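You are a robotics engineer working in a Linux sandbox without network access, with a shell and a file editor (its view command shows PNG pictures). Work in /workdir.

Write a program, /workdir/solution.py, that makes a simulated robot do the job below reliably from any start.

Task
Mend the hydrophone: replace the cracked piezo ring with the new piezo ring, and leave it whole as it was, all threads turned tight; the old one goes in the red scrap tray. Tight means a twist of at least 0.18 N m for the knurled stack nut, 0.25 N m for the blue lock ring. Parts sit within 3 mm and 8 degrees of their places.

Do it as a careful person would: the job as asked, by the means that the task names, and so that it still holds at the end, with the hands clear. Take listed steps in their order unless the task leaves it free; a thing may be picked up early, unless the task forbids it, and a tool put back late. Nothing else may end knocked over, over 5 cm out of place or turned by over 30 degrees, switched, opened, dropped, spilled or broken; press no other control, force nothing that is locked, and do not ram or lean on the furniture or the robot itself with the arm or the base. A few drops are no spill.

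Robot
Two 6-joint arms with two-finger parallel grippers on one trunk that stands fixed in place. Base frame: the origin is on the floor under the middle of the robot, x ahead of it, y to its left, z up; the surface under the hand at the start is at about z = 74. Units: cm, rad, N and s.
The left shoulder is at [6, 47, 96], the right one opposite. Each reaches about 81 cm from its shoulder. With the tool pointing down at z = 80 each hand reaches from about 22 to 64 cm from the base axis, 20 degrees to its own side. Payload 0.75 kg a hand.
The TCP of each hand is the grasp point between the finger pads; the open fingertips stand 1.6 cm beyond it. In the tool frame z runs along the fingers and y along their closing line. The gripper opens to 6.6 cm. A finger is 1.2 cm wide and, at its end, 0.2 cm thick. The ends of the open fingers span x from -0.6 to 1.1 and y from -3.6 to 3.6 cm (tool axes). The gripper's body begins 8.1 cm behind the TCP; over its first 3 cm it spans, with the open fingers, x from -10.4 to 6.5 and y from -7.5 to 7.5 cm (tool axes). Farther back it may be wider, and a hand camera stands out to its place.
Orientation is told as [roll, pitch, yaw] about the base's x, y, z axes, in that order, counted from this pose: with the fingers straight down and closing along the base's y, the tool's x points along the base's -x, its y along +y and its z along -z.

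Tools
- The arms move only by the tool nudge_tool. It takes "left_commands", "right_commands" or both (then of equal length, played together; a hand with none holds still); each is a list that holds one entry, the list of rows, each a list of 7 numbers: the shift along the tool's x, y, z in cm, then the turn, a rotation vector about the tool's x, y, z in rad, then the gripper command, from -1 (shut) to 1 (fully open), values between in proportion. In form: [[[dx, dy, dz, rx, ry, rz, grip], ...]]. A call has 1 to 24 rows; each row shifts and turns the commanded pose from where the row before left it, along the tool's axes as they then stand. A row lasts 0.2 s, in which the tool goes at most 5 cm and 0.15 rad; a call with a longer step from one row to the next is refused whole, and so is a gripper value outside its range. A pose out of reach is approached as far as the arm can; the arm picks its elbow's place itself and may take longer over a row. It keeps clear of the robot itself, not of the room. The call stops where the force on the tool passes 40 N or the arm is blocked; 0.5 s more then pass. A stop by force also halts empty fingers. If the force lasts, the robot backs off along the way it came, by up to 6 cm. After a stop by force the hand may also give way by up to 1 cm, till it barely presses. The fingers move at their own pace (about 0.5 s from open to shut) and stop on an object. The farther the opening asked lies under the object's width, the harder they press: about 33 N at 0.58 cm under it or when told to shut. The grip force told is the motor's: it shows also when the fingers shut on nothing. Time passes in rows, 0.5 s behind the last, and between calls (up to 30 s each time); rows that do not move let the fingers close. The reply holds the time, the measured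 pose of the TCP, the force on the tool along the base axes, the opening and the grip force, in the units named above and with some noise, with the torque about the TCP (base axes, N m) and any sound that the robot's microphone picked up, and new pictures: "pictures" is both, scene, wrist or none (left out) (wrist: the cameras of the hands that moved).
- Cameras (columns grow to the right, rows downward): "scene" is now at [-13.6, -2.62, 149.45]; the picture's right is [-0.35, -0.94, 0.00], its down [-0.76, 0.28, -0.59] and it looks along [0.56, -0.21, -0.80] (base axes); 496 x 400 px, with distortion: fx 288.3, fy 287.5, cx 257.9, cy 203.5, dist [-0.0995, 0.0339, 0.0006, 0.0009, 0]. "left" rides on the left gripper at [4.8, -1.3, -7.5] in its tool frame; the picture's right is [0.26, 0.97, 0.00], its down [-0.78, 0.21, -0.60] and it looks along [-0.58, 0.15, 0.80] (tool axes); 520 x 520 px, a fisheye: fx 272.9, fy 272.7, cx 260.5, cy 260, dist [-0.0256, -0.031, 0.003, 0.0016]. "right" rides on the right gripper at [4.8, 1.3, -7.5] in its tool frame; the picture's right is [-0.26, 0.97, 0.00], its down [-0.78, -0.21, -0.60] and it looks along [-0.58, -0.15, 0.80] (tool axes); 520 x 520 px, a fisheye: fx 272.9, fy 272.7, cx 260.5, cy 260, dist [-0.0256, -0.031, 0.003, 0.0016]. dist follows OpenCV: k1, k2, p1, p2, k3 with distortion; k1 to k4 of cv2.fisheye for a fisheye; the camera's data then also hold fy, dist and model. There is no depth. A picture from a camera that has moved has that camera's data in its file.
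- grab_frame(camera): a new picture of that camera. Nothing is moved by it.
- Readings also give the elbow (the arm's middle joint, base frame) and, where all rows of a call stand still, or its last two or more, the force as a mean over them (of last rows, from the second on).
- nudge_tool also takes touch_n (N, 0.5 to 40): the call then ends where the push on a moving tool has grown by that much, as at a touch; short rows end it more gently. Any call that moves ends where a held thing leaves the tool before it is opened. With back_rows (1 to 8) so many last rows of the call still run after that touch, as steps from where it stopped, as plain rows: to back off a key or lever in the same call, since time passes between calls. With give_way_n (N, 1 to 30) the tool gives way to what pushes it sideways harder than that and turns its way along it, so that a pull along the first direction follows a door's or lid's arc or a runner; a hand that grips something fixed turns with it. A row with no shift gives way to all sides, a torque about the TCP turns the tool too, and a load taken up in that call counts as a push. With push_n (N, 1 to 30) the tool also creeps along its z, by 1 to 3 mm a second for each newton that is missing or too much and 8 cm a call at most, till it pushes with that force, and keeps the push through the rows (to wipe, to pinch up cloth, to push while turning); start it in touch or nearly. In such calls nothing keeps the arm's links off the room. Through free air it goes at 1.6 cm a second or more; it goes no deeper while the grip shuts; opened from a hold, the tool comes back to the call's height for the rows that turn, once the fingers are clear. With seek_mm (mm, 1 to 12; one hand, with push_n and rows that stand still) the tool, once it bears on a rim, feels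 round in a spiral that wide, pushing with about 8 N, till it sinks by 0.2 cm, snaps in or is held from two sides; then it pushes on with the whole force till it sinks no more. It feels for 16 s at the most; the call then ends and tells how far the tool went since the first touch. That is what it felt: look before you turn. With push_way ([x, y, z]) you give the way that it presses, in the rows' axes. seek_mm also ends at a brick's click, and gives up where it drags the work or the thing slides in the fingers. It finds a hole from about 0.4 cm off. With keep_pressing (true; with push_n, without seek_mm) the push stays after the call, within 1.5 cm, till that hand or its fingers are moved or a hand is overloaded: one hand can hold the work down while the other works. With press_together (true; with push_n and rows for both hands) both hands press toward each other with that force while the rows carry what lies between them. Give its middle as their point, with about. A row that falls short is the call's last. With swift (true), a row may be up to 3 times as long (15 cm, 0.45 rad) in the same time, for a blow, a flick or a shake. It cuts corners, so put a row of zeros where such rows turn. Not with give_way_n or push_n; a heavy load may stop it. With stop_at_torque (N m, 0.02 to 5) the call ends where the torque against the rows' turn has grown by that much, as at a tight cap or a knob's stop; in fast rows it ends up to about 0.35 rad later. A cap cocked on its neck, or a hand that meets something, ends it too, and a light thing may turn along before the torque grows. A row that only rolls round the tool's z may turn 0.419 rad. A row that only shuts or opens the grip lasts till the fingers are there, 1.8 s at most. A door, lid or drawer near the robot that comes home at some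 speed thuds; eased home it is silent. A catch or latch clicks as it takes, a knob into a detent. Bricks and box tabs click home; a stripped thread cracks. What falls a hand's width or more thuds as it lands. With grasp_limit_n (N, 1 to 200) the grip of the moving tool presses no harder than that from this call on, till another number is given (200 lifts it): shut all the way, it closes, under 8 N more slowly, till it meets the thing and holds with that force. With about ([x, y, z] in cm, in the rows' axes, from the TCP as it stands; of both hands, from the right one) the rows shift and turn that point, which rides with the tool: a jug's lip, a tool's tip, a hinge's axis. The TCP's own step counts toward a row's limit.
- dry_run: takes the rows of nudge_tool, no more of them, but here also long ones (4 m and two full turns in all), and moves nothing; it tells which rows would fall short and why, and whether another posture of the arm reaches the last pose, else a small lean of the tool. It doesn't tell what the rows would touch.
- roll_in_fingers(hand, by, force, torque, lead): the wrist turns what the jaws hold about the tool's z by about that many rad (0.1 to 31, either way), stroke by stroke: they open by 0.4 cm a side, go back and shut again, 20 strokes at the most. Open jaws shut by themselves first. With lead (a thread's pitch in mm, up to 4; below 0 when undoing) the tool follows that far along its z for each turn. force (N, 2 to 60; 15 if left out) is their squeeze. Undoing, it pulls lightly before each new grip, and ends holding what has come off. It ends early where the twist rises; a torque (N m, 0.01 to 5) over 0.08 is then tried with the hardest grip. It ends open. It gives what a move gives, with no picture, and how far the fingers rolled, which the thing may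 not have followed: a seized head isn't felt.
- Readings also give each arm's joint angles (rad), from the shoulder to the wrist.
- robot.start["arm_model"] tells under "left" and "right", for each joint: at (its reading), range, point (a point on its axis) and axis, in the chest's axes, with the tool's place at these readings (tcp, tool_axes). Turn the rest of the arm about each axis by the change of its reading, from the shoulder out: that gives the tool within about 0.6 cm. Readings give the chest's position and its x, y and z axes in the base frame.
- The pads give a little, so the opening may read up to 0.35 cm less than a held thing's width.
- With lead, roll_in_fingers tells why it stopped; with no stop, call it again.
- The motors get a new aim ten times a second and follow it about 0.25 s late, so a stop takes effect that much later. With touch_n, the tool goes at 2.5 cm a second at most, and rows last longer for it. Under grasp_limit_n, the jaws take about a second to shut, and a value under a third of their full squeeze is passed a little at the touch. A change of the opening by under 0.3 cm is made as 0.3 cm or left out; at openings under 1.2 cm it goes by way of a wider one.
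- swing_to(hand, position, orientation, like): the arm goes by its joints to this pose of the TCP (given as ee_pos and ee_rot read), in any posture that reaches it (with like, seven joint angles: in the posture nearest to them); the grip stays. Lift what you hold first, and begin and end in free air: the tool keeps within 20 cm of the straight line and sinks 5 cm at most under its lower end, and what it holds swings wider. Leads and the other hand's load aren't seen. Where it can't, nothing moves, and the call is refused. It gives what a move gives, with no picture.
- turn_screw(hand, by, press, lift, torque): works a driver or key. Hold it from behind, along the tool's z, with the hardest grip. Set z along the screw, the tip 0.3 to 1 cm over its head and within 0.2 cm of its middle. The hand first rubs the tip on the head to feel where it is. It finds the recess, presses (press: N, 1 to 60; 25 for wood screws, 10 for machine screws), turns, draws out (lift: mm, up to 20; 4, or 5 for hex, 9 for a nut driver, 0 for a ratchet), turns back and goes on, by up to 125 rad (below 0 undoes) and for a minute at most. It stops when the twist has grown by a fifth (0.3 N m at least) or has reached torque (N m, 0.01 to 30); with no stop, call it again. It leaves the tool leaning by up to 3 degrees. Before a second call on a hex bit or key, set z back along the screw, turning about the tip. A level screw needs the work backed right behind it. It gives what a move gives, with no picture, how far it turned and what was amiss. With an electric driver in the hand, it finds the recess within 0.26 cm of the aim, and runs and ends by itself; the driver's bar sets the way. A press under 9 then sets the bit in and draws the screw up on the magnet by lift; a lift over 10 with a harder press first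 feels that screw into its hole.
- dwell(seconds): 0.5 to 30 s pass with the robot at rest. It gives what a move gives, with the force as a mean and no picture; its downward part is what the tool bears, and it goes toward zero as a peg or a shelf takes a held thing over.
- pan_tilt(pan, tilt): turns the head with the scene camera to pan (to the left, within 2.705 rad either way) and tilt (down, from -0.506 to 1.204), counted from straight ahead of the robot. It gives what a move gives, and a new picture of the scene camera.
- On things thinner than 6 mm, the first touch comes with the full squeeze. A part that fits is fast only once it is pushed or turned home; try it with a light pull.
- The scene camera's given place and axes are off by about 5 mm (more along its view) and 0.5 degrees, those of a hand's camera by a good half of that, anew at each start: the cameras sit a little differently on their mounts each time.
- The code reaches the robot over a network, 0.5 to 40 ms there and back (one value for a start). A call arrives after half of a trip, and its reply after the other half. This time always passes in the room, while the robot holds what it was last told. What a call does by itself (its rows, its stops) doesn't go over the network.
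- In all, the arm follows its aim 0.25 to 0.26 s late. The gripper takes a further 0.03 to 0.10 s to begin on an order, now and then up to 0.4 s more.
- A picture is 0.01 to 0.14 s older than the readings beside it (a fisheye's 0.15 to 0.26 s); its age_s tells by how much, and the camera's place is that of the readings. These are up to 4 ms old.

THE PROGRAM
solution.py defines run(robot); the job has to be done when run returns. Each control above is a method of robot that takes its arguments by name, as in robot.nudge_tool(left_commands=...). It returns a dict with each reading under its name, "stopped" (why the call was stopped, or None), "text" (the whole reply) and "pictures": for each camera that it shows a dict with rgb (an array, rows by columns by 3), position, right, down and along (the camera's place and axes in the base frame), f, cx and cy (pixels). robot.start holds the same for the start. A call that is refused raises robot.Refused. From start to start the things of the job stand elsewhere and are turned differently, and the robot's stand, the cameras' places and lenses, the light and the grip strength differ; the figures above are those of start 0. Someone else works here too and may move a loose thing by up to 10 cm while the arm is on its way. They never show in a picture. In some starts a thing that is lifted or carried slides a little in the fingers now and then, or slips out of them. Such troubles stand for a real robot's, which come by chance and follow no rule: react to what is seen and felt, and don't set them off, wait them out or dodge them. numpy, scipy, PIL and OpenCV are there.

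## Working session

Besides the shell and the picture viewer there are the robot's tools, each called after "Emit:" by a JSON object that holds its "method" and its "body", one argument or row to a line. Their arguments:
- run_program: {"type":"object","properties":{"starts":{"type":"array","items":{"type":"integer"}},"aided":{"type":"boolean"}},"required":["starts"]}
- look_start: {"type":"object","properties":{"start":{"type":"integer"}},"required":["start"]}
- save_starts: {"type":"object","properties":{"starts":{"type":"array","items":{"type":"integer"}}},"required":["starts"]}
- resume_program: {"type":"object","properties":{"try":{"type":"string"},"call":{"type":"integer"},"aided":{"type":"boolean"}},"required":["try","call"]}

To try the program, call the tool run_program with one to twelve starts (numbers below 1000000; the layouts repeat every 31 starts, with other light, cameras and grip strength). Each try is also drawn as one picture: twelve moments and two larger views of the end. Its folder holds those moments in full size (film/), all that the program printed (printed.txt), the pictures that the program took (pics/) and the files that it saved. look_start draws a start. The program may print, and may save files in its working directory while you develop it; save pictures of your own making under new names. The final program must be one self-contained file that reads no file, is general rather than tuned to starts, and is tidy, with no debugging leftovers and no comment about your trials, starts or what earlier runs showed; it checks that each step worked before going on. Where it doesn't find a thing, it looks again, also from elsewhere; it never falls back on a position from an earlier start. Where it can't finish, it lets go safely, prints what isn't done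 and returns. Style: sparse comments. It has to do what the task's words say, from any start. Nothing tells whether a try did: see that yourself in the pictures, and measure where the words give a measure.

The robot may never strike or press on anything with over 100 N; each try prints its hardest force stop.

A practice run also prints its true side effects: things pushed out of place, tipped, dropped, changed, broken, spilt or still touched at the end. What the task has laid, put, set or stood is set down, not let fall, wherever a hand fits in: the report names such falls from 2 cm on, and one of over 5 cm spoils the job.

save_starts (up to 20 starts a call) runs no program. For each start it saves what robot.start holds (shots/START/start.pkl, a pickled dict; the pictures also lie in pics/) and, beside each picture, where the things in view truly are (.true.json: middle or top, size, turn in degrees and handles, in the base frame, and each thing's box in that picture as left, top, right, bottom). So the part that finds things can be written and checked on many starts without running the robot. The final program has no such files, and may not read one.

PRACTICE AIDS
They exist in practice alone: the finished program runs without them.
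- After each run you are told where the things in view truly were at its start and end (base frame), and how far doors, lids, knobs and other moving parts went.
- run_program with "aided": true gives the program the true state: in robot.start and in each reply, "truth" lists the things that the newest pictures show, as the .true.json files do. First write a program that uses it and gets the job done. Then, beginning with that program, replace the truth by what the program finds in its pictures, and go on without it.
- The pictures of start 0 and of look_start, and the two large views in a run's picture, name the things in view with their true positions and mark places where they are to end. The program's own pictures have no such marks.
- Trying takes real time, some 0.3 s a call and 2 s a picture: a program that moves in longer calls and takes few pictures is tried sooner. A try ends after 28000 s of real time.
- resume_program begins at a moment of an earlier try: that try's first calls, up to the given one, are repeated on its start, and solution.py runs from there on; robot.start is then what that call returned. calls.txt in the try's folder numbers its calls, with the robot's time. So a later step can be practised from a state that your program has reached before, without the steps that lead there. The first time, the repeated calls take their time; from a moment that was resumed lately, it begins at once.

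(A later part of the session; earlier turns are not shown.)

```bash
cd /workdir && wc -l src/*.py dev/*.py dev/*.sh && cat src/d_arm.py
```

```text
   119 src/a_geom.py
   107 src/b_view.py
   138 src/c_shape.py
   234 src/d_arm.py
    94 src/e_find.py
    61 src/f_calib.py
    58 src/g_room.py
   109 src/h_plan.py
    48 src/i_part.py
   194 src/j_job.py
   244 src/k_job.py
    90 src/l_job.py
   200 src/m_job.py
   110 src/n_main.py
    28 dev/an1.py
    45 dev/an10.py
     7 dev/an11.py
    13 dev/an12.py
    52 dev/an13.py
    65 dev/an14.py
    10 dev/an15.py
    18 dev/an16.py
     6 dev/an17.py
    19 dev/an18.py
    10 dev/an2.py
    38 dev/an3.py
    19 dev/an4.py
    37 dev/an5.py
    24 dev/an6.py
    23 dev/an7.py
    18 dev/an8.py
     7 dev/an9.py
    80 dev/ba.py
   112 dev/base.py
    19 dev/e1.py
    14 dev/e10.py
    12 dev/e11.py
    17 dev/e12.py
    13 dev/e13.py
    15 dev/e14.py
    13 dev/e15.py
    18 dev/e16.py
    15 dev/e17.py
    37 dev/e18.py
    21 dev/e2.py
    12 dev/e3.py
    10 dev/e4.py
    12 dev/e5.py
    19 dev/e6.py
    19 dev/e7.py
    12 dev/e8.py
    10 dev/e9.py
    32 dev/f1.py
    25 dev/f2.py
    16 dev/f3.py
    19 dev/f4.py
    30 dev/f5.py
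    10 dev/fits.py
    11 dev/g1.py
    42 dev/g2.py
    75 dev/g3.py
    27 dev/g4.py
    61 dev/hack.py
    11 dev/lay.py
    11 dev/lg.py
    35 dev/lib.py
   136 dev/mock.py
    15 dev/pics.py
     7 dev/plans.py
    16 dev/plot.py
    12 dev/t1.py
    11 dev/t2.py
    27 dev/t3.py
    15 dev/t4.py
    13 dev/t5.py
    12 dev/t6.py
     9 dev/t7.py
     8 dev/t8.py
    11 dev/w1.py
    13 dev/w2.py
    29 dev/w3.py
     9 dev/w4.py
    30 dev/w5.py
    12 dev/w6.py
    18 dev/w7.py
    20 dev/w8.py
    19 dev/w9.py
    94 dev/wrap.py
     2 dev/d.sh
     2 dev/mk.sh
     4 dev/mm.sh
     2 dev/sum.sh
  3676 total


# How far each joint's command has to lead before friction lets the joint go.
PLAY = np.array([6.0, 14.0, 7.5, 1.6, 1.6, 5.0]) * 1e-3
SAG = np.array([0, -0.006, 0, 0, 0, 0])
PACE = np.array([0.14, 0.14, 0.14, 0.2, 0.2, 0.35])
OPENING = 6.6


class Link:
    """The robot, and its newest readings."""

    def __init__(self, robot):
        self.robot, self.reply = robot, robot.start

    def call(self, name, **arguments):
        try:
            reply = getattr(self.robot, name)(**arguments)
        except self.robot.Refused as refusal:
            raise Trouble(f'{name} was refused: {refusal}') from None
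        if 'left_ee_pos' in reply:
            self.reply = reply
        return reply


class Arm:
    """One arm. Joints q are the motors' readings plus the offsets found by calibration."""

    def __init__(self, link, side):
        self.link, self.side = link, side
        self.kin = Kinematics(link.robot.start, side)
        self.offset = np.zeros(6)
        self.opening = self.told = OPENING
        self.least_width = -1.
        self.solved = (None, None)
        self.command, self.bias = self.read_pose(), np.zeros(3)
        self.sights = []
        view = View(link.robot.start['pictures'][side])
        p, R = self.read_pose()
        self.eye, self.gaze = (view.p - p) @ R, R.T @ view.R

    def reading(self, name):
        return self.link.reply[f'{self.side}_{name}']

    def read_pose(self):
        R = Rotation.from_euler('xyz', self.reading('ee_rot')).as_matrix() @ DOWN
        return self.reading('ee_pos') + R @ PAD, R

    @property
    def motors(self):
        """The joint readings are coarse; the tool's reading refines them."""
        if self.solved[0] != self.link.reply['t']:
            coarse = np.array(self.reading('joint angles'))[self.kin.used]
            self.solved = self.link.reply['t'], self.kin.inverse(*self.read_pose(), coarse)[0]
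        return self.solved[1]

    @property
    def q(self):
        return self.motors + self.offset

    @property
    def p(self):
        return self.kin.forward(self.q)[0]

    @property
    def R(self):
        return self.kin.forward(self.q)[1]

    @property
    def width(self):
        return self.reading('grip_width')

    @property
    def push(self):
        return self.reading('wrist_force')[2]

    @property
    def twist(self):
        return self.reading('ft_torque')[2]

    def facing(self, p):
        return bearing(p - self.kin.shoulder)

    def solve(self, p, R, near=None, room=0.06):
        """Joints for a pose, or None. Without near, the usual elbow-up posture with the wrist bent down."""
        if near is None:
            near = np.array([self.facing(p - 21 * R[:, 2]), 0.5, 1.3, 0, 1.2, 0])
            for _ in range(2):
                near[5] += rotvec(self.kin.forward(near)[1].T @ R)[2]
            q, miss = self.kin.inverse(p, R, near)
            q[5] = wrap(q[5])
            miss += q[4] < 0.25
        else:
            q, miss = self.kin.inverse(p, R, near)
        return q if miss < 0.02 and self.kin.room(q - self.offset) > room else None

    def reaches(self, p, R, *levels):
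        return all(self.solve(at(p, z), R, room=0.12) is not None for z in (p[2], *levels))

    def line(self, p, R, step, start=None):
        """Joints along the straight way to a pose."""
        q = self.q if start is None else start
        p0, R0 = self.kin.forward(q)
        turn, way = rotvec(R0.T @ R), []
        for s in np.linspace(0, 1, 2 + int(max(norm(p - p0) / step, norm(turn) / 0.12)))[1:]:
            q = self.solve(p0 + s * (p - p0), R0 @ rotation(s * turn), q, room=0.01)
            if q is None:
                raise Trouble(f'the {self.side} hand cannot reach {np.round(p, 1)}')
            way.append(q)
        return way

    def sweep(self, p, R, start):
        """Joints on the way to a pose in free air: the tool goes straight and turns as the joints do."""
        q = self.solve(p, R)
        if q is None:
            raise Trouble(f'the {self.side} hand cannot reach {np.round(p, 1)}')
        p0, way = self.kin.forward(start)[0], []
        for s in np.linspace(0, 1, 2 + int(max(norm(p - p0) / 4, np.abs((q - start) / PACE).max())))[1:]:
            between = start + s * (q - start)
            straight = self.solve(p0 + s * (p - p0), self.kin.forward(between)[1], between)
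            way.append(between if straight is None else straight)
        return way

    def send(self, aims=(), may_stop=False, **options):
        """Command motor angles in turn; a plain number among them is an opening for the jaws."""
        if self.opening != self.told or not len(aims):
            aims = [self.opening, *aims]
        rows = []
        for aim in aims:
            p0, R0 = self.command
            if np.isscalar(aim):
                self.opening = self.told = aim
            else:
                p, R = self.kin.forward(aim + SAG)
                self.command = p + self.bias, R
            p, R = self.command
            shift, turn = (p - R @ PAD - p0 + R0 @ PAD) @ R0, rotvec(R0.T @ R)
            n = 1 + int(max(norm(shift) / 4.9, norm(turn) / (0.44 if options.get('swift') else 0.148)))
            grip = float(np.clip(2 * self.opening / OPENING - 1, -1, 1))
            rows += [[*(shift @ rotation(turn * i / n) / n).tolist(), *(turn / n).tolist(), grip] for i in range(n)]
        for chunk in np.array_split(rows, 1 + (len(rows) - 1) // 24):
            reply = self.link.call('nudge_tool', **{f'{self.side}_commands': [chunk.tolist()]}, **options)
            if reply['stopped']:
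                self.command, self.bias = self.read_pose(), np.zeros(3)
                break
        if self.width < self.least_width:
            self.least_width = -1.
            raise Dropped(f'the {self.side} hand lost its load at {np.round(self.p, 1)}')
        if reply['stopped'] and not may_stop:
            raise Trouble(f'the {self.side} hand was stopped at {np.round(self.p, 1)}: {reply["stopped"]}')
        return reply

    def follow(self, way, exact=False, **options):
        """Take the joints along a way, leading each by its play; an exact move ends in the middle of the play."""
        rest, lead, aims = self.motors, np.zeros(6), []
        for q in way:
            if np.isscalar(q):
                aims.append(q)
                continue
            moves = np.abs(q - self.offset - rest) > 0.2 * PLAY
            lead = np.where(moves, np.sign(q - self.offset - rest), lead)
            if exact and not aims:
                aims.append(rest + 0.8 * lead * PLAY)
            rest = np.where(moves, q - self.offset, rest)
            aims.append(rest + lead * PLAY)
        return self.send([*aims, aims[-1], *[rest + 0.3 * lead * PLAY] * exact], **options)

    def shift(self, p, R=None, step=3., **options):
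        return self.follow(self.line(p, self.R if R is None else R, step), **options)

    def settle(self, p, R, within=0.1, step=1., tries=5):
        """Move till the readings agree with a pose; true if they do. Only then is what the misses taught kept."""
        bias = self.bias
        for tried in range(tries + 1):
            if norm((self.p - p) / within) < 1 and norm(rotvec(self.R.T @ R)) < 0.04:
                return True
            if tried < tries:
                self.follow(self.line(p, R, step), exact=True)
                miss = np.clip(p - self.p, -0.6, 0.6)
                self.bias = self.bias + np.where(np.abs(miss) > 0.25, 0.7, 0.35) * miss
        if norm(self.p - p) > 0.25:
            self.bias = bias
        return False

    def orbit(self, p, yaw, by, step, rise=0., start=None):
        """Joints that turn the upright tool about the vertical through p."""
        q, way = self.q if start is None else start, []
        for s in np.linspace(0, 1, 2 + int(abs(by) / step))[1:]:
            q = self.solve(p + s * rise * UP, tool(yaw + s * by), q, room=0.01)
            if q is None:
                raise Trouble(f'the {self.side} wrist cannot turn that far')
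            way.append(q)
        return way

    def go(self, p, R, level):
        """Up to a level, across and down again, unless the hand is as good as there."""
        way = [self.q]
        if gap(self.p, p) > 4 or norm(rotvec(self.R.T @ R)) > 0.3:
            if self.p[2] < level - 0.7:
                way += self.line(at(self.p, level), self.R, 3.)
                way += way[-1:]
            way += self.sweep(at(p, max(level, p[2])), R, way[-1])
        if norm(self.kin.forward(way[-1])[0] - p) > 0.8:
            way += way[1:][-1:] + self.line(p, R, 3., way[-1])
        if way[1:]:
            self.follow(way[1:], swift=True)
        if norm(self.p - p) > 2.5:
            raise Trouble(f'the {self.side} arm got no further than {np.round(self.p, 1)}')

    def open(self, opening=OPENING):
        self.opening, self.least_width = opening, -1.
        self.send()

    def grip(self, force, low, high):
        """Shut the jaws; true if they stop between these widths."""
        self.opening = 0.
        self.send(grasp_limit_n=force)
        held = low <= self.width <= high
        self.least_width = low - 0.3 if held else -1.
        return held

    def relax(self):
        """Take the strain off whatever the hand touches."""
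        self.send([self.motors])

    def look(self):
        view = View(self.send(pictures='wrist')['pictures'][self.side])
        view.motors, view.width = self.motors, self.width
        return self.posed(view)

    def posed(self, view):
        p, R = self.kin.forward(view.motors + self.offset)
        view.p, view.R, view.hand = p + R @ self.eye, R @ self.gaze, (p, R, view.width)
        return view
```

```bash
cd /workdir && cat src/j_job.py src/k_job.py
```

```text
HEAD_LOOKS = [(0., 0.93), (-0.3, 0.85), (0.2, 1.05)]
# Looks at the cage for calibration: height over it, turn of the hand, distance in front of it.
FIRST_LOOKS = [(7, 0, 0), (7, 1.2, 0), (11, 0.5, 4), (8, -0.5, 3), (6, -1.2, 0)]
ROUND_LOOKS = [(4.5, -2.7, 0), (4.5, -1.35, 0), (10, -0.4, 3), (4.5, 0, 0), (4.5, 1.35, 0), (4.5, 2.7, 0)]
# The same for the holder: height, turn, distance, lean.
SIDE_LOOKS = [(8, 0, 9, 0.55), (4, 0.3, 7, 0.7), (4, -0.3, 7, 0.6), (6, 0.1, 12, 0.9), (3, 0, 6, 0.77)]


class Bench:
    """Where things are, and how the arms get about between them."""

    def __init__(self, robot):
        self.link = Link(robot)
        self.arms = [Arm(self.link, side) for side in ('left', 'right')]
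        self.stack, self.new = hydrophone(), piezo('new piezo ring', None)
        self.lying = []
        self.mat = self.tray = self.foot = self.gland = self.worker = self.holder = self.way = None
        self.holding = False

    def things(self, but=None):
        blocks = body_blocks(self.foot, self.gland) + tray_walls(self.tray)
        if self.holding:
            blocks += hand_blocks(*hold_pose(self.foot, self.way), 1.2)
        return blocks + [part.block() for part in self.lying if part is not but and part.foot is not None]

    def blocks(self, back=0., but=None):
        return surroundings(self.mat, back) + self.things(but)

    def rise(self, arm):
        if arm.p[2] < CRUISE - 0.7:
            arm.shift(at(arm.p, CRUISE))

    def go_home(self, arm):
        arm.go(at((30, 40 * np.sign(arm.kin.shoulder[1])), TABLE + 28), tool(0), CRUISE)

    def go(self, arm, p, R, level=CRUISE):
        """The other arm makes way, unless it holds the hydrophone."""
        for other in self.arms:
            if other is not arm and not (self.holding and other is self.holder):
                self.go_home(other)
        arm.go(p, R, level)

    def unhold(self):
        if self.holding:
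            arm = self.holder
            self.go_home(self.worker)
            arm.relax()
            arm.open(3.3)
            arm.shift(arm.p - 4.5 * arm.R[:, 2], step=1.5)
            self.holding = False
            self.go_home(arm)

    def nearest_arm(self, point):
        free = [arm for arm in self.arms if not (self.holding and arm is self.holder)]
        return min(free, key=lambda arm: gap(arm.kin.shoulder, point) + 25 * (not arm.sights))

    def look_at(self, point, height=17.):
        """A view of a place on the bench, from as nearly above it as an arm gets."""
        arm = self.nearest_arm(point)
        for lean in rad(np.arange(0, 61, 10)):
            R = tool(arm.facing(point), lean)
            p = at(point, TABLE) - height / np.cos(lean) * R[:, 2]
            path = np.linspace(at(arm.p, p[2]), p, 12)
            if self.holding and clearance(*hand_balls(path, R, OPENING), self.blocks()).min() < 1.5:
                continue
            if arm.reaches(p, R):
                self.rise(arm)
                arm.opening = OPENING
                self.go(arm, p, R, p[2] if self.holding else CRUISE)
                return arm.look()
        return None

    def searching(self, *hints):
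        """Views of these places, then of the whole mat."""
        places = [at((x, y), TABLE) for x in (38, 56) for y in np.linspace(self.mat.right + 9, self.mat.left - 9, 3)]
        if self.holding:
            yield from filter(None, map(self.look_at, hints))
            self.unhold()
        yield from filter(None, map(self.look_at, [*hints, *sorted(places, key=lambda place: gap(place, hints[0]))]))

    def survey(self):
        """The mat, the hydrophone and the tray, roughly, from the head; gives that view."""
        for arm in self.arms:
            self.go_home(arm)
        for pan, tilt in HEAD_LOOKS:
            view = View(self.link.call('pan_tilt', pan=pan, tilt=tilt)['pictures']['scene'])
            mat = find_mat(view)
            foot, tray = (find_cage(view, mat), find_tray(view, mat)) if mat else (None, None)
            if foot is not None and tray:
                self.mat, self.foot, self.tray = mat, foot, tray
                return view
        raise Trouble('the hydrophone and the scrap tray are not both in sight')

    def see_tray(self):
        for view in self.searching(self.tray.middle, self.tray.middle):
            tray = find_tray(view, self.mat)
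            if tray and gap(tray.middle, self.tray.middle) < 3.5:
                self.tray = tray
                return
            self.tray = tray or self.tray
        raise Trouble('the scrap tray is not in sight')

    def spot_in(self, view, part):
        """Find a part that lies somewhere in this view; true if it is there."""
        known = self.things(part) + [tray_block(self.tray)] * (part.lost is None)
        places = find_strays(view, self.mat, known, part is self.new)[:5]
        if part.lost is not None:
            places += [self.foot + (3.2 + part.radius) * heading(a) for a in np.arange(10) * TURN / 10]
        fits = [locate(view, part.shape, place, 1.5, 0.8) for place in places if gap(place, view.p) < 45]
        fits = [fit for fit in fits if fit and fit.score > 0.45 and clearance(fit.foot[None], 0.8, known) > 0]
        if fits:
            part.foot, part.lost = at(max(fits, key=lambda fit: fit.score).foot, TABLE), None
        return bool(fits)

    def seek(self, part, *hints):
        if not any(self.spot_in(view, part) for view in self.searching(*hints)):
            raise Trouble(f'the {part.name} is not in sight')

    def notice_moved(self, view, load):
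        """True if a lying part that should show in the view, past the hand's load, is found elsewhere in it."""
        for part in self.lying:
            top = part.foot + part.height * UP
            sight = np.linspace(top, view.p, 60)
            rim = top + part.radius * np.array([heading(a) for a in range(7)])
            if view.sees(rim).all() and norm(sight - load, axis=1).min() > 3.5:
                if clearance(sight, 0.7, self.things(part)) > 0 and not locate(view, part.shape, part.foot, 1., 0.8):
                    if self.spot_in(view, part):
                        return True
        return False

    def calibrate(self, arm, poses):
        """Look at the cage from these poses and fit the arm to what it saw; gives the hydrophone's foot, or None."""
        views, foot, before, arm.opening = [], None, arm.offset, OPENING
        for p, R in poses:
            self.go(arm, p, R)
            views.append(arm.look())
        if not arm.sights:
            fit_mount(arm, views)
        arm.sights.append([])
        for wide in (True, False, False):
            arm.sights[-1] = []
            for view in map(arm.posed, views):
                guess = find_cage(view, self.mat) if wide else foot
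                fit = guess is not None and locate(view, WHOLE, guess, *((3, 1.6, 0.14) if wide else (0.8, 0.6, 0.04)))
                if fit:
                    arm.sights[-1].append((view.motors, (fit.foot + WHOLE.top * fit.axis - view.p) @ view.R))
            if len(arm.sights[-1]) < 3:
                break
            foot, misses = fit_joints(arm)
            if not wide and (misses < 2).sum() >= max(4, len(views) - 1):
                return foot, [arm.posed(view) for view in views]
        arm.sights.pop()
        arm.offset = before
        return None, views

    def calibrate_from_above(self, arm, looks):
        for _ in range(3):
            poses, facing = [], arm.facing(self.foot)
            for height, turn, distance in looks:
                p, R = self.foot + (WHOLE.top + height) * UP - distance * heading(facing + turn), tool(facing + turn)
                nearer = (p - back * heading(facing) for back in range(40))
                poses.append((next(p for p in nearer if arm.reaches(p, R)), R))
            foot, views = self.calibrate(arm, poses)
            if foot is not None:
                self.foot = foot
                return views
            tray = self.tray
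            self.survey()
            self.tray = tray
        raise Trouble('the hydrophone could not be measured')

    def side_poses(self):
        poses = [(self.foot + (WHOLE.top + height) * UP - distance * heading(self.way + turn),
                  flipped(self.way + turn, lean)) for height, turn, distance, lean in SIDE_LOOKS]
        return [(p, R) for p, R in poses
                if self.holder.reaches(p, R) and clearance(*hand_balls(p, R, OPENING), self.blocks()) > 2]

    def see_hydrophone(self, arm, foot):
        """Where the hydrophone stands in a new view, and that view."""
        view = arm.look()
        fit = locate(view, WHOLE, foot, 1.6, 0.4, 0.02)
        if not fit or fit.score < 0.45:
            raise Trouble('the hydrophone is not where it was')
        return fit.foot + WHOLE.top * (fit.axis - UP), view

    def find_all(self):
        scene = self.survey()
        hints = find_strays(scene, self.mat, body_blocks(self.foot) + [tray_block(self.tray)], True)
        self.calibrate_from_above(self.nearest_arm(self.foot), FIRST_LOOKS)
        self.see_tray()
        self.seek(self.new, *hints[:3], self.foot)
        self.lying = [self.new]


class Handling(Bench):
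    """Moving the whole hydrophone and loose parts."""

    def __init__(self, robot):
        super().__init__(robot)
        self.plan = self.origin = self.parallax = self.held = None
        self.turned = 0.

    def take_body(self, arm, R):
        """Take the whole hydrophone by its lock ring; gives the way from its foot to the fingertips."""
        arm.opening = OPENING
        self.go(arm, self.foot + (WHOLE.top + 3.5) * UP, R)
        foot = self.see_hydrophone(arm, self.foot)[0]
        self.foot = at(foot, TABLE)
        p = foot + RING_THREAD.level * UP + 0.3 * R[:, 2] * [1, 1, 0]
        arm.settle(p + 8.5 * UP, R, 0.4)
        arm.shift(p + 1.5 * UP, R, 2.)
        arm.settle(p, R, 0.3, tries=3)
        if not arm.grip(200, *RING_THREAD.widths):
            raise Trouble('the hydrophone could not be gripped')
        return p - self.foot

    def let_body_go(self, arm, hold):
        self.foot = at(arm.p - hold, TABLE)
        arm.relax()
        arm.open()
        self.rise(arm)

    def drag(self, route):
        arm, blocks = self.plan.mover, surroundings(self.mat, max(p[0] for p in route) + 5)
        points = [at(p, TABLE + RING_THREAD.level) for p in route]
        choices = [tool(arm.facing(route[1]) + swing, lean) for lean in LEANS for swing in rad([0, 20, -20, 40, -40])]
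        R = next((R for R in choices if clearance(*hand_balls(points, R, OPENING), blocks).min() > 0.5
                  and all(arm.reaches(p, R, CRUISE + 1.5) for p in points)), None)
        if R is None:
            raise Trouble('the hydrophone is out of reach')
        hold = self.take_body(arm, R)
        way = arm.line(route[1] + hold, R, 0.6)
        arm.follow(way + arm.line(route[2] + hold, R, 0.6, way[-1]))
        self.let_body_go(arm, hold)

    def swivel(self, by):
        arm, yaw = self.worker, self.worker.facing(self.foot) - by / 2
        hold = self.take_body(arm, tool(yaw))
        arm.follow(arm.orbit(self.foot + hold, yaw, by, 0.13))
        self.turned = wrap(self.turned + by)
        self.let_body_go(arm, hold)

    def choose_station(self):
        while True:
            self.plan = make_plan(self.arms, self.mat, self.foot, self.tray, self.new.foot)
            self.worker, self.holder, self.way = self.plan.worker, self.plan.holder, self.plan.heading
            if self.plan.mover.sights:
                break
            self.calibrate_from_above(self.plan.mover, FIRST_LOOKS)
        self.origin = self.foot if self.origin is None else self.origin
        for part, spot in zip([*self.stack[::-1], self.new], self.plan.spots):
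            part.spot = spot

    def bring_to_station(self):
        """Slide the hydrophone to where both hands reach it, with its cable gland toward the holder."""
        arm = self.worker
        if gap(self.foot, self.plan.station) > 0.7:
            self.drag(self.plan.route)
        looks = ROUND_LOOKS if arm.sights else FIRST_LOOKS[1:] + ROUND_LOOKS
        gland = find_gland(self.calibrate_from_above(arm, looks), self.foot)
        for _ in range(3):
            if gland is None or abs(wrap(self.way + np.pi - gland)) < 0.09:
                break
            self.swivel(wrap(self.way + np.pi - gland))
            self.go(arm, self.foot + (WHOLE.top + 3) * UP - 2 * heading(self.way), tool(self.way))
            foot, view = self.see_hydrophone(arm, self.foot)
            self.foot = at(foot, TABLE)
            gland = find_gland([view], self.foot)
        if gland is None or abs(wrap(self.way + np.pi - gland)) > 0.15 or gap(self.foot, self.plan.station) > 1.8:
            raise Trouble('the hydrophone does not stand as planned')
        self.gland, self.way = gland, wrap(gland + np.pi)
        foot = self.calibrate(self.holder, self.side_poses())[0]
        if foot is None or gap(foot, self.foot) > 2.5:
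            raise Trouble('the holding hand could not measure the hydrophone')
        self.parallax = foot - self.foot

    def stage(self, part):
        """Bring a part over if the working hand could not get it while the other one holds the hydrophone."""
        holder = hand_blocks(*hold_pose(self.foot, self.way), 3.3)
        blocks = self.blocks(part.foot[0] + 3, part) + holder
        if best_pose(self.worker, part.foot + part.grip, 0., blocks, part.opening)[0] < 1.2:
            self.carry(part, self.free_spot(part))
            self.holder.opening = OPENING
            self.go(self.holder, *self.side_poses()[-1])
            self.parallax = at(self.see_hydrophone(self.holder, self.foot + self.parallax)[0], TABLE) - self.foot

    def put_back(self):
        """Return the hydrophone to where it stood."""
        if abs(self.turned) > 0.25:
            self.swivel(-self.turned)
        route = drag_route(self.foot, self.origin, [tray_block(self.tray)])
        if route and gap(self.foot, self.origin) > 2:
            self.drag(route)

    def hold(self):
        """Pinch the cable gland, so that the body can neither turn nor lift."""
        if self.holding:
            return
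        arm, foot = self.holder, self.foot + self.parallax
        for part in self.lying[:]:
            if clearance(*hand_balls(*hold_pose(foot, self.way), 3.3), [part.block()]) < 1:
                self.carry(part, self.free_spot(part))
        for _ in range(3):
            arm.opening = 3.3
            self.go(arm, *hold_pose(foot, self.way, 4.5))
            arm.settle(*hold_pose(foot, self.way, 2), 0.2)
            arm.settle(*hold_pose(foot, self.way), 0.25, tries=3)
            self.holding = self.pinch()
            if self.holding:
                return
            arm.open(3.3)
            arm.shift(*hold_pose(foot, self.way, 4.5))
        raise Trouble('the cable gland could not be gripped')

    def pinch(self):
        held = self.holder.grip(200, 0.9, 1.7)
        self.holder.relax()
        return held

    def grasp(self, arm, part, R):
        """Shut the fingers on a part that has just been seen."""
        p = part.foot + part.grip + 0.4 * R[:, 2] * [1, 1, 0]
        if arm.p[2] > part.foot[2] + part.height:
            arm.settle(at(p, part.foot[2] + part.height + 0.6), R, 0.35, 2.5)
        arm.settle(p, R, np.array([0.22, 0.22, 0.1 + 0.1 * min(part.height, 2)]), tries=4)
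        if not arm.grip(part.force, part.width - 0.3, part.width + 0.3):
            arm.open(part.opening)
            return False
        part.hang, self.held = (part.foot - arm.p) @ arm.R * [1, 0, 1], (arm, part)
        return True

    def let_go(self):
        arm, part = self.held
        arm.open(part.opening)
        self.held = None

    def pick(self, arm, part, R):
        """Take a lying part; false if it is not there."""
        arm.opening = part.opening
        for side in (2.2, 1.):
            self.go(arm, part.foot + (part.height + 3.5) * UP, R)
            view = arm.look()
            fit = locate(view, part.shape, part.foot, side, 0.8)
            if not fit:
                return False
            off, part.foot = norm(fit.foot - part.foot), standing(view, part.shape, fit, TABLE, 0.3)
            if off < 1.2:
                break
        if not self.grasp(arm, part, R):
            return False
        self.lying.remove(part)
        return True

    def bring(self, foot, R):
        """Take the held part over everything else to where its foot is at this point."""
        arm, part = self.held
        self.go(arm, foot - R @ part.hang, R, CRUISE - 0.5 - part.hang @ R[2])

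    def lay(self, spot, R):
        arm, part = self.held
        p = spot - R @ part.hang
        self.bring(spot + (1.5 + part.skirt) * UP, R)
        arm.settle(p + (1.5 + part.skirt) * UP, R, 0.5)
        arm.shift(p - 0.3 * UP, R, 0.6)
        part.foot = at(arm.p + arm.R @ part.hang, spot[2])
        self.let_go()
        self.lying.append(part)

    def free_spot(self, part):
        """The part's own spot, or the nearest place that will do if something has got there."""
        blocks = self.blocks(but=part) + [tray_block(self.tray)] + hand_blocks(*hold_pose(self.foot, self.way), 1.2)
        places = part.spot + np.array([(x, y, 0) for x in range(-30, 31, 2) for y in range(-30, 31, 2)])
        places = places[over_mat(self.mat, places, 2) & (clearance(places[:, None], part.radius, blocks) > 1.3)
                        & (norm((places - self.worker.kin.shoulder)[:, :2], axis=1) < 56.5)]
        for place in sorted(places, key=lambda place: gap(place, part.spot)):
            if best_pose(self.worker, place + part.grip, 0., blocks, part.opening)[0] > 0.3:
                return place
        raise Trouble(f'there is no room for the {part.name}')

    def passage(self, part, *points):
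        """An arm and its orientations to take a part between points, or (None, None)."""
        arms = [self.worker] if self.holding else [self.worker, self.holder]
        blocks = self.blocks(max(p[0] for p in points) + 3, part)
        return best_poses(arms, [p + part.grip for p in points], blocks, part.opening)

    def relay(self, part, spot):
        """A free place from which the other arm can take the part on."""
        places = np.array([at((x, y), TABLE) for x in np.arange(26, 52, 2.) for y in np.arange(-20, 21, 2.)])
        blocks = self.blocks(but=part) + [tray_block(self.tray)]
        places = places[over_mat(self.mat, places, 4) & (clearance(places[:, None], 3, blocks) > 1.5)]
        for place in sorted(places, key=lambda p: max(gap(p, arm.kin.shoulder) for arm in self.arms)):
            if self.passage(part, part.foot, place)[0] and self.passage(part, place, spot)[0]:
                return place
        raise Trouble(f'the {part.name} cannot be handed over')

    def carry(self, part, spot):
        for _ in range(5):
            goal, (arm, poses) = spot, self.passage(part, part.foot, spot)
            if not arm and self.holding:
                self.unhold()
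                continue
            if not arm:
                goal = self.relay(part, spot)
                arm, poses = self.passage(part, part.foot, goal)
            if not self.pick(arm, part, poses[0]):
                self.seek(part, part.foot)
                continue
            self.lay(goal, poses[1])
            if goal is spot:
                return
        raise Trouble(f'the {part.name} could not be moved')

    def park(self, part):
        """Lay down the part that the upright working hand holds."""
        for _ in range(3):
            spot = self.free_spot(part)
            R = best_pose(self.worker, spot + part.grip, 0., self.blocks(), part.opening)[1]
            if not self.lying:
                break
            self.bring(at(spot, CRUISE - 0.5), R)
            if not self.notice_moved(self.worker.look(), self.worker.p + R @ (part.hang + part.height / 2 * DOWN[2])):
                break
        self.lay(spot, R)

    def fetch(self, part):
        """Take a lying part in the upright working hand."""
        for _ in range(5):
            self.hold()
            R = best_pose(self.worker, part.foot + part.grip, 0., self.blocks(but=part), part.opening)[1]
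            if R is None:
                self.carry(part, self.free_spot(part))
            elif self.pick(self.worker, part, R):
                return
            else:
                self.seek(part, part.foot)
        raise Trouble(f'the {part.name} could not be picked up')
```

```bash
cd /workdir && cat src/l_job.py src/m_job.py src/n_main.py
```

```text
class Turning(Handling):
    """Working the threads of the nut and the lock ring."""

    def __init__(self, robot):
        super().__init__(robot)
        self.idle_twists = [0.15]

    @property
    def square(self):
        """The yaw at which the working hand is clear of the holding one at any height."""
        ahead = self.worker.facing(self.foot)
        return ahead + wrap(self.way + np.pi - ahead)

    @property
    def yaw(self):
        ahead = self.worker.facing(self.foot)
        return ahead + wrap(bearing(-self.worker.R[:, 0]) - ahead)

    def window(self, thread):
        middle, half = (self.square, 0.55) if thread is RING_THREAD else (self.worker.facing(self.foot), 2.5)
        return middle - half, middle + half

    def turn(self, part, way, **options):
        """Follow a way whose last stretch turns the part; true if it is stopped."""
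        reply = self.worker.follow(way, may_stop='stop_at_torque' in options, **options)
        if not part.thread.widths[0] < self.worker.width < part.thread.widths[1]:
            raise Trouble(f'the {part.name} slipped while it was turned')
        return bool(reply['stopped'])

    def stroke(self, part, first, last, step, **options):
        """Take hold of a threaded part with the hand at one yaw and turn it to another; true if it is stopped."""
        arm, thread, yaw = self.worker, part.thread, self.yaw
        p = self.foot + (thread.level + thread.pitch * np.clip(part.undone, 0, thread.turns)) * UP
        arm.opening, arm.least_width = min(OPENING, thread.widths[1] + 1.2), -1.
        if arm.p[2] > p[2] + 1:
            arm.settle(p + (2 if thread is RING_THREAD else 1.2) * UP, tool(yaw), 0.3, 2.)
            arm.settle(p, tool(yaw), 0.3, tries=3)
        starting = last < first and part.undone > thread.turns - 0.6
        back = arm.orbit(p, yaw, first - yaw, 0.42)
        forth = arm.orbit(p - 0.4 * starting * UP, first, last - first, step, thread.pitch * (last - first) / TURN,
                          back[-1])
        if thread is RING_THREAD and not options and norm(arm.p - p) < 0.45:
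            stopped = self.turn(part, [*back, back[-1], 0., *forth], swift=True, grasp_limit_n=200)
        else:
            arm.follow(back, swift=True)
            arm.settle(p, tool(first), np.array([0.25, 0.25, 0.25 if part.undone > 2 else 0.17]), tries=3)
            if not arm.grip(200, *thread.widths):
                raise Trouble(f'the {part.name} could not be gripped to turn it')
            stopped = self.turn(part, forth, swift=step > 0.14, **options)
        part.undone += (self.yaw - first) / TURN
        return stopped

    def unscrew(self, part, turns):
        first, last = self.window(part.thread)
        count = int(np.ceil(turns * TURN / (last - first)))
        for _ in range(count):
            self.stroke(part, last - turns * TURN / count, last, 0.13 if part.undone < 0.1 else 0.38)

    def twist(self, part):
        """Turn the gripped part on by little steps; true if it takes its twist on top of the wrist's friction."""
        arm, twists = self.worker, []
        p, yaw = arm.p, self.yaw
        for by in 0.03 * np.arange(1, 15):
            self.turn(part, arm.line(p, tool(yaw - by), 1.))
            twists = [*twists[-1:], arm.twist - np.median(self.idle_twists)]
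            if len(twists) > 1 and min(twists) > part.thread.twist + 0.1 or by > 0.15 and max(twists) < 0.07:
                break
        part.undone += (self.yaw - yaw) / TURN
        return np.mean(twists) > part.thread.twist + 0.03

    def tighten(self, part):
        """Run the thread down till it is tight. One that is tight far too soon, or never, is askew."""
        last, first = self.window(part.thread)
        stops = 0
        while part.undone > -1.5 and stops < 4:
            near = part.undone < (first - last) / TURN + 0.2
            if not self.stroke(part, first, last, 0.13 if near else 0.33, stop_at_torque=0.1):
                self.idle_twists.append(self.worker.twist)
            elif not self.twist(part):
                stops += 1
            elif part.undone > 1.3:
                break
            else:
                part.undone = 0.
                self.worker.open(min(OPENING, part.thread.widths[1] + 1.2))
                return
        part.undone, part.askew = 0., True
        raise Trouble(f'the {part.name} does not get tight where it should')


AIM = np.array([0.12, 0.12, 0.3])


class Assembly(Turning):
    """Taking the hydrophone apart and putting it together again."""

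    def see_top(self, part):
        """Look at the hydrophone from above; true if the part sits on top of it."""
        arm, level = self.worker, TABLE + part.seat
        arm.opening = max(arm.opening, part.opening)
        for height, turn in ((2.5, 0), (4, 0.5), (3, -0.5)):
            p = self.foot + (max(STUD_TOP, part.seat + part.height) + height) * UP
            self.go(arm, p, tool(self.square + turn))
            view = arm.look()
            fit = locate(view, part.shape, at(self.foot, level), 1.5 if turn else 1., 0.8 if part.thread else 0.4)
            if fit and -0.45 < fit.foot[2] - level < (1.1 if part.undone or part.askew else 0.5):
                part.foot = standing(view, part.shape, fit, level, 0.45)
                self.foot = at(part.foot, TABLE)
                return True
        return False

    def comes_up(self, pull):
        """Pull on what is gripped, by aiming that far above it; true if it gives."""
        arm, p = self.worker, self.worker.p
        reply = arm.shift(p + pull * UP, step=0.4)
        if arm.p[2] - p[2] > 0.45 * pull or reply.get('heard') == 'pop':
            return True
        arm.relax()
        return False

    def lift_clear(self, part):
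        arm, top = self.worker, TABLE + (CAP_TOP if part.shape is CAGE else STUD_TOP)
        level = max(top + 1 + part.skirt + part.hang[2], arm.p[2] + 0.5)
        arm.shift(at(self.foot, level) - arm.R @ part.hang * [1, 1, 0], step=0.8)

    def take_off(self, part):
        if part not in self.stack:
            return
        self.hold()
        arm = self.worker
        if not self.see_top(part):
            raise Trouble(f'the {part.name} is not in sight')
        if part.thread:
            self.unscrew(part, max(0.7, part.thread.turns + 0.35 - part.undone))
        if part.thread is NUT_THREAD:
            part.hang, self.held = part.grip, (arm, part)
        else:
            if part.thread:
                arm.open()
                arm.shift(self.foot + (WHOLE.top - 1) * UP, tool(self.square))
            if not self.grasp(arm, part, tool(self.square)):
                raise Trouble(f'the {part.name} could not be gripped')
        if not any(map(self.comes_up, (2., 2.7, 3.3) if part.shape is CAP else (1.3,))):
            raise Trouble(f'the {part.name} does not come off')
        self.stack.remove(part)
        part.askew = False
        self.lift_clear(part)
        self.park(part)

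    def find_cracked(self):
        """The cracked ring is the darker of the two, seen from the side by both hands."""
        arm, rings, contrast = self.worker, (self.stack[0], self.stack[2]), 0.
        self.hold()
        if not self.see_top(self.stack[-1]):
            raise Trouble('the stack is not in sight')
        self.go(arm, self.foot + (STUD_TOP + 2.5) * UP - 3.5 * heading(self.square), tool(self.square))
        for view, foot in ((arm.look(), self.foot), (self.holder.look(), self.foot + self.parallax)):
            side = foot + 1.42 * np.array([heading(bearing(view.p - foot) + a) for a in np.linspace(-0.8, 0.8, 17)])
            X = np.array([side + (ring.seat + 0.6) * UP for ring in rings])
            seen = view.sees(X).all(0)
            if seen.sum() > 5:
                lower, upper = np.median(view.sample(view.image, view.project(X[:, seen])).mean(-1), 1)
                contrast += np.log((lower + 5) / (upper + 5))
        if abs(contrast) < 0.15:
            raise Trouble('the two piezo rings look alike')
        return rings[int(contrast > 0)]

    def line_up(self, part):
        """See the held part beside the hydrophone's top; gives that top and the pose that sets the part upright."""
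        arm, tall = self.worker, part.height > 2
        shape, seat = (self.stack[-1].shape, self.stack[-1].seat) if tall else (flange(self.stack), 0.)
        level = max(STUD_TOP, seat + shape.top)
        inward = np.sign(self.square - arm.facing(self.foot))
        for turn in np.arange(0.45 * tall, 1.5, 0.3):
            yaw = self.window(part.thread)[1] if part.thread is NUT_THREAD else self.square + inward * turn
            beside = self.foot + (level + 1.8 + part.skirt) * UP + (part.radius + 1.8) * heading(yaw)
            if arm.reaches(at(beside, CRUISE) + part.grip, tool(yaw)):
                break
        self.bring(beside, tool(yaw))
        view, axis = arm.look(), UP
        foot = arm.p + arm.R @ part.hang
        held = locate(view, part.shape, foot, 0.6, 0.4, 0.12)
        base = locate(view, shape, self.foot + seat * UP, 0.8, 0.3)
        if held:
            lean = held.axis - UP
            axis = unit(UP + lean * max(0, 1 - 0.1 / (part.height * norm(lean) + 1e-6)))
            foot = standing(view, part.shape, held, foot[2], 0.25) + part.height * (UP - axis)
            part.hang = (foot - arm.p) @ arm.R
        if base:
            self.foot = at(standing(view, shape, base, TABLE + seat), TABLE)
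        return self.foot + level * UP, upright(axis).T @ arm.R

    def wiggle(self, p, R, radius):
        """Bear down toward p while spiralling outward, so that a hole that was just missed is found."""
        arm = self.worker
        way = arm.line(p, R, 0.3)
        for r in radius * np.sqrt(np.linspace(0, 1, int(300 * radius ** 2))[1:]):
            way += arm.line(p + r * heading(r * TURN / 0.11), R, 1., way[-1])
        arm.follow(way)

    def lower(self, part, top, R):
        """Let the held part down from the hydrophone's top; gives how far above its seat it ends."""
        arm, stride = self.worker, 0.7
        seated = at(top, TABLE + part.seat) - R @ part.hang
        above = top[2] + part.skirt - TABLE - part.seat
        arm.settle(seated + (above + 0.5) * UP, R, AIM, tries=3)
        while above > 0.3:
            aim = max(above - stride, -0.5)
            arm.shift(seated + aim * UP, R, 0.4)
            above, stride = arm.p[2] - seated[2], 1.3
            if above > max(aim + 0.45, 0.3):
                self.wiggle(seated + (above - 0.7) * UP, R, 0.27)
                if arm.p[2] - seated[2] > above - 0.25:
                    break
                seated, above = at(arm.p, seated[2]), arm.p[2] - seated[2]
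        return arm.p[2] - seated[2]

    def press_home(self):
        """Push what is gripped down firmly; true if it then stands a light pull."""
        arm = self.worker
        for force in (27, 33):
            p, R = arm.p, arm.R
            for depth in np.arange(1.6, 5, 0.6):
                if arm.shift(p - depth * UP, R, 0.5, may_stop=True)['stopped'] or arm.push > force:
                    break
            arm.shift(arm.p, R, 1.)
            if not self.comes_up(0.5):
                return True
        return False

    def start_nut(self, part, top, R):
        """Find the stud with the nut and give it its first stroke; true if it then stands a pull."""
        arm = self.worker
        last, first = self.window(part.thread)
        p = top - R @ part.hang
        arm.settle(p + 0.5 * UP, R, 0.75 * AIM)
        self.wiggle(p - 0.75 * UP, R, 0.2)
        self.turn(part, arm.orbit(arm.p - 0.35 * UP, first, last - first, 0.25, -0.08), swift=True,
                  stop_at_torque=0.15)
        part.undone += (self.yaw - first) / TURN
        return not self.comes_up(1.1)

    def set_on(self, part):
        """Fetch a part and seat it, or start it on its thread."""
        self.fetch(part)
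        for _ in range(4):
            top, R = self.line_up(part)
            part.undone = part.thread.turns if part.thread else 0.
            if part.thread is NUT_THREAD:
                seated = self.start_nut(part, top, R)
            elif part.shape is CAP:
                seated = self.lower(part, top, R) < 1 and self.press_home()
            else:
                seated = self.lower(part, top, R) < 0.45
            if seated:
                self.stack.append(part)
                self.let_go()
                return
            self.lift_clear(part)
        raise Trouble(f'the {part.name} does not go on')

    def put_on(self, part):
        if part.askew:
            self.take_off(part)
        if part not in self.stack:
            self.set_on(part)
        elif not self.see_top(part):
            self.lose(part, self.foot)
            raise Trouble(f'the {part.name} has fallen off')
        if part.thread:
            self.hold()
            self.tighten(part)
        if not self.see_top(part):
            raise Trouble(f'the {part.name} does not sit in its place')

    def lose(self, part, place):
        if part in self.stack:
            self.stack.remove(part)
        part.foot, part.lost, part.askew = None, place, False
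        self.lying.append(part)

    def scrap(self, part):
        self.see_tray()
        self.carry(part, self.tray.middle + 0.4 * UP)
        view = self.look_at(part.foot)
        tray, fit = find_tray(view, self.mat) or self.tray, locate(view, part.shape, part.foot, 2., 0.8)
        if not fit or clearance(at(fit.foot, TABLE)[None], 0, [tray_block(tray)]) > 0:
            raise Trouble(f'the {part.name} does not lie in the tray')


class Job(Assembly):
    """The steps in their order, each tried again if it fails."""

    def __init__(self, robot):
        super().__init__(robot)
        self.parts, self.cracked = self.stack[:], None
        self.undone = ['the new piezo ring is not fitted', 'the hydrophone is not closed and tight',
                       'the cracked ring is not in the scrap tray']

    def set_up(self):
        self.unhold()
        self.lying, self.gland = [], None
        self.find_all()
        self.choose_station()
        self.bring_to_station()
        self.stage(self.new)
        self.hold()

    def free_hands(self):
        """Lay down what is carried and lift the hands clear; gives a part that has slipped out, and where."""
        arm, part = self.held or (None, None)
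        place = arm and arm.p
        if part and part not in self.stack and arm.width > part.width - 0.6:
            if gap(arm.p, self.foot) < 1.5 and not self.comes_up(1.3):
                self.stack.append(part)
                part.askew = not part.thread
            else:
                arm.shift(arm.p + max(0.5, CRUISE - arm.p[2] - part.hang @ arm.R[2]) * UP, step=1.)
                self.park(part) if arm is self.worker else self.lay(part.foot, arm.R)
            part = None
        self.held = None
        for arm in self.arms:
            if not (self.holding and arm is self.holder):
                arm.relax()
                arm.open(min(OPENING, max(arm.opening, arm.width + 1.7)))
                self.rise(arm)
        return part, place

    def recover(self):
        """Empty the hands, let the hydrophone stand up straight, and find what has been dropped."""
        part, place = self.free_hands()
        if self.holding:
            self.holder.open(3.3)
            if not self.pinch():
                self.unhold()
        if part and gap(place, self.foot) < 2 and part.seat:
            part.askew = True
            if not self.see_top(part):
                self.lose(part, place)
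            elif part not in self.stack:
                self.stack.append(part)
        elif part:
            self.lose(part, place)
        for part in self.lying:
            if part.foot is None:
                self.seek(part, part.lost)

    def attempt(self, step, *arguments):
        for tries_left in range(4, -1, -1):
            try:
                if tries_left < 4:
                    self.recover()
                return step(*arguments)
            except Trouble as trouble:
                if not tries_left:
                    raise
                print(f'Trying again: {trouble}.')

    def open_up(self):
        for part in self.parts[:-3:-1]:
            self.attempt(self.take_off, part)
        self.cracked = self.attempt(self.find_cracked)
        self.new.seat = self.cracked.seat
        for part in self.stack[self.stack.index(self.cracked):][::-1]:
            self.attempt(self.take_off, part)

    def close_up(self):
        self.attempt(self.put_on, self.new)
        self.undone.pop(0)
        for part in self.parts[self.parts.index(self.cracked) + 1:]:
            self.attempt(self.put_on, part)
        self.undone.pop(0)

    def clear_away(self):
        self.attempt(self.unhold)
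        self.attempt(self.scrap, self.cracked)
        self.undone.pop(0)
        self.attempt(self.put_back)

    def withdraw(self):
        for step in (self.free_hands, self.unhold, *(partial(self.go_home, arm) for arm in self.arms)):
            try:
                step()
            except Trouble as trouble:
                print(f'While letting go: {trouble}.')


def run(robot):
    job = Job(robot)
    try:
        job.attempt(job.set_up)
        job.open_up()
        job.close_up()
        job.clear_away()
    except Trouble as trouble:
        print(f'Stopped: {trouble}.')
    job.withdraw()
    print('Not done: ' + '; '.join(job.undone) + '.' if job.undone else 'The hydrophone is mended.')
```

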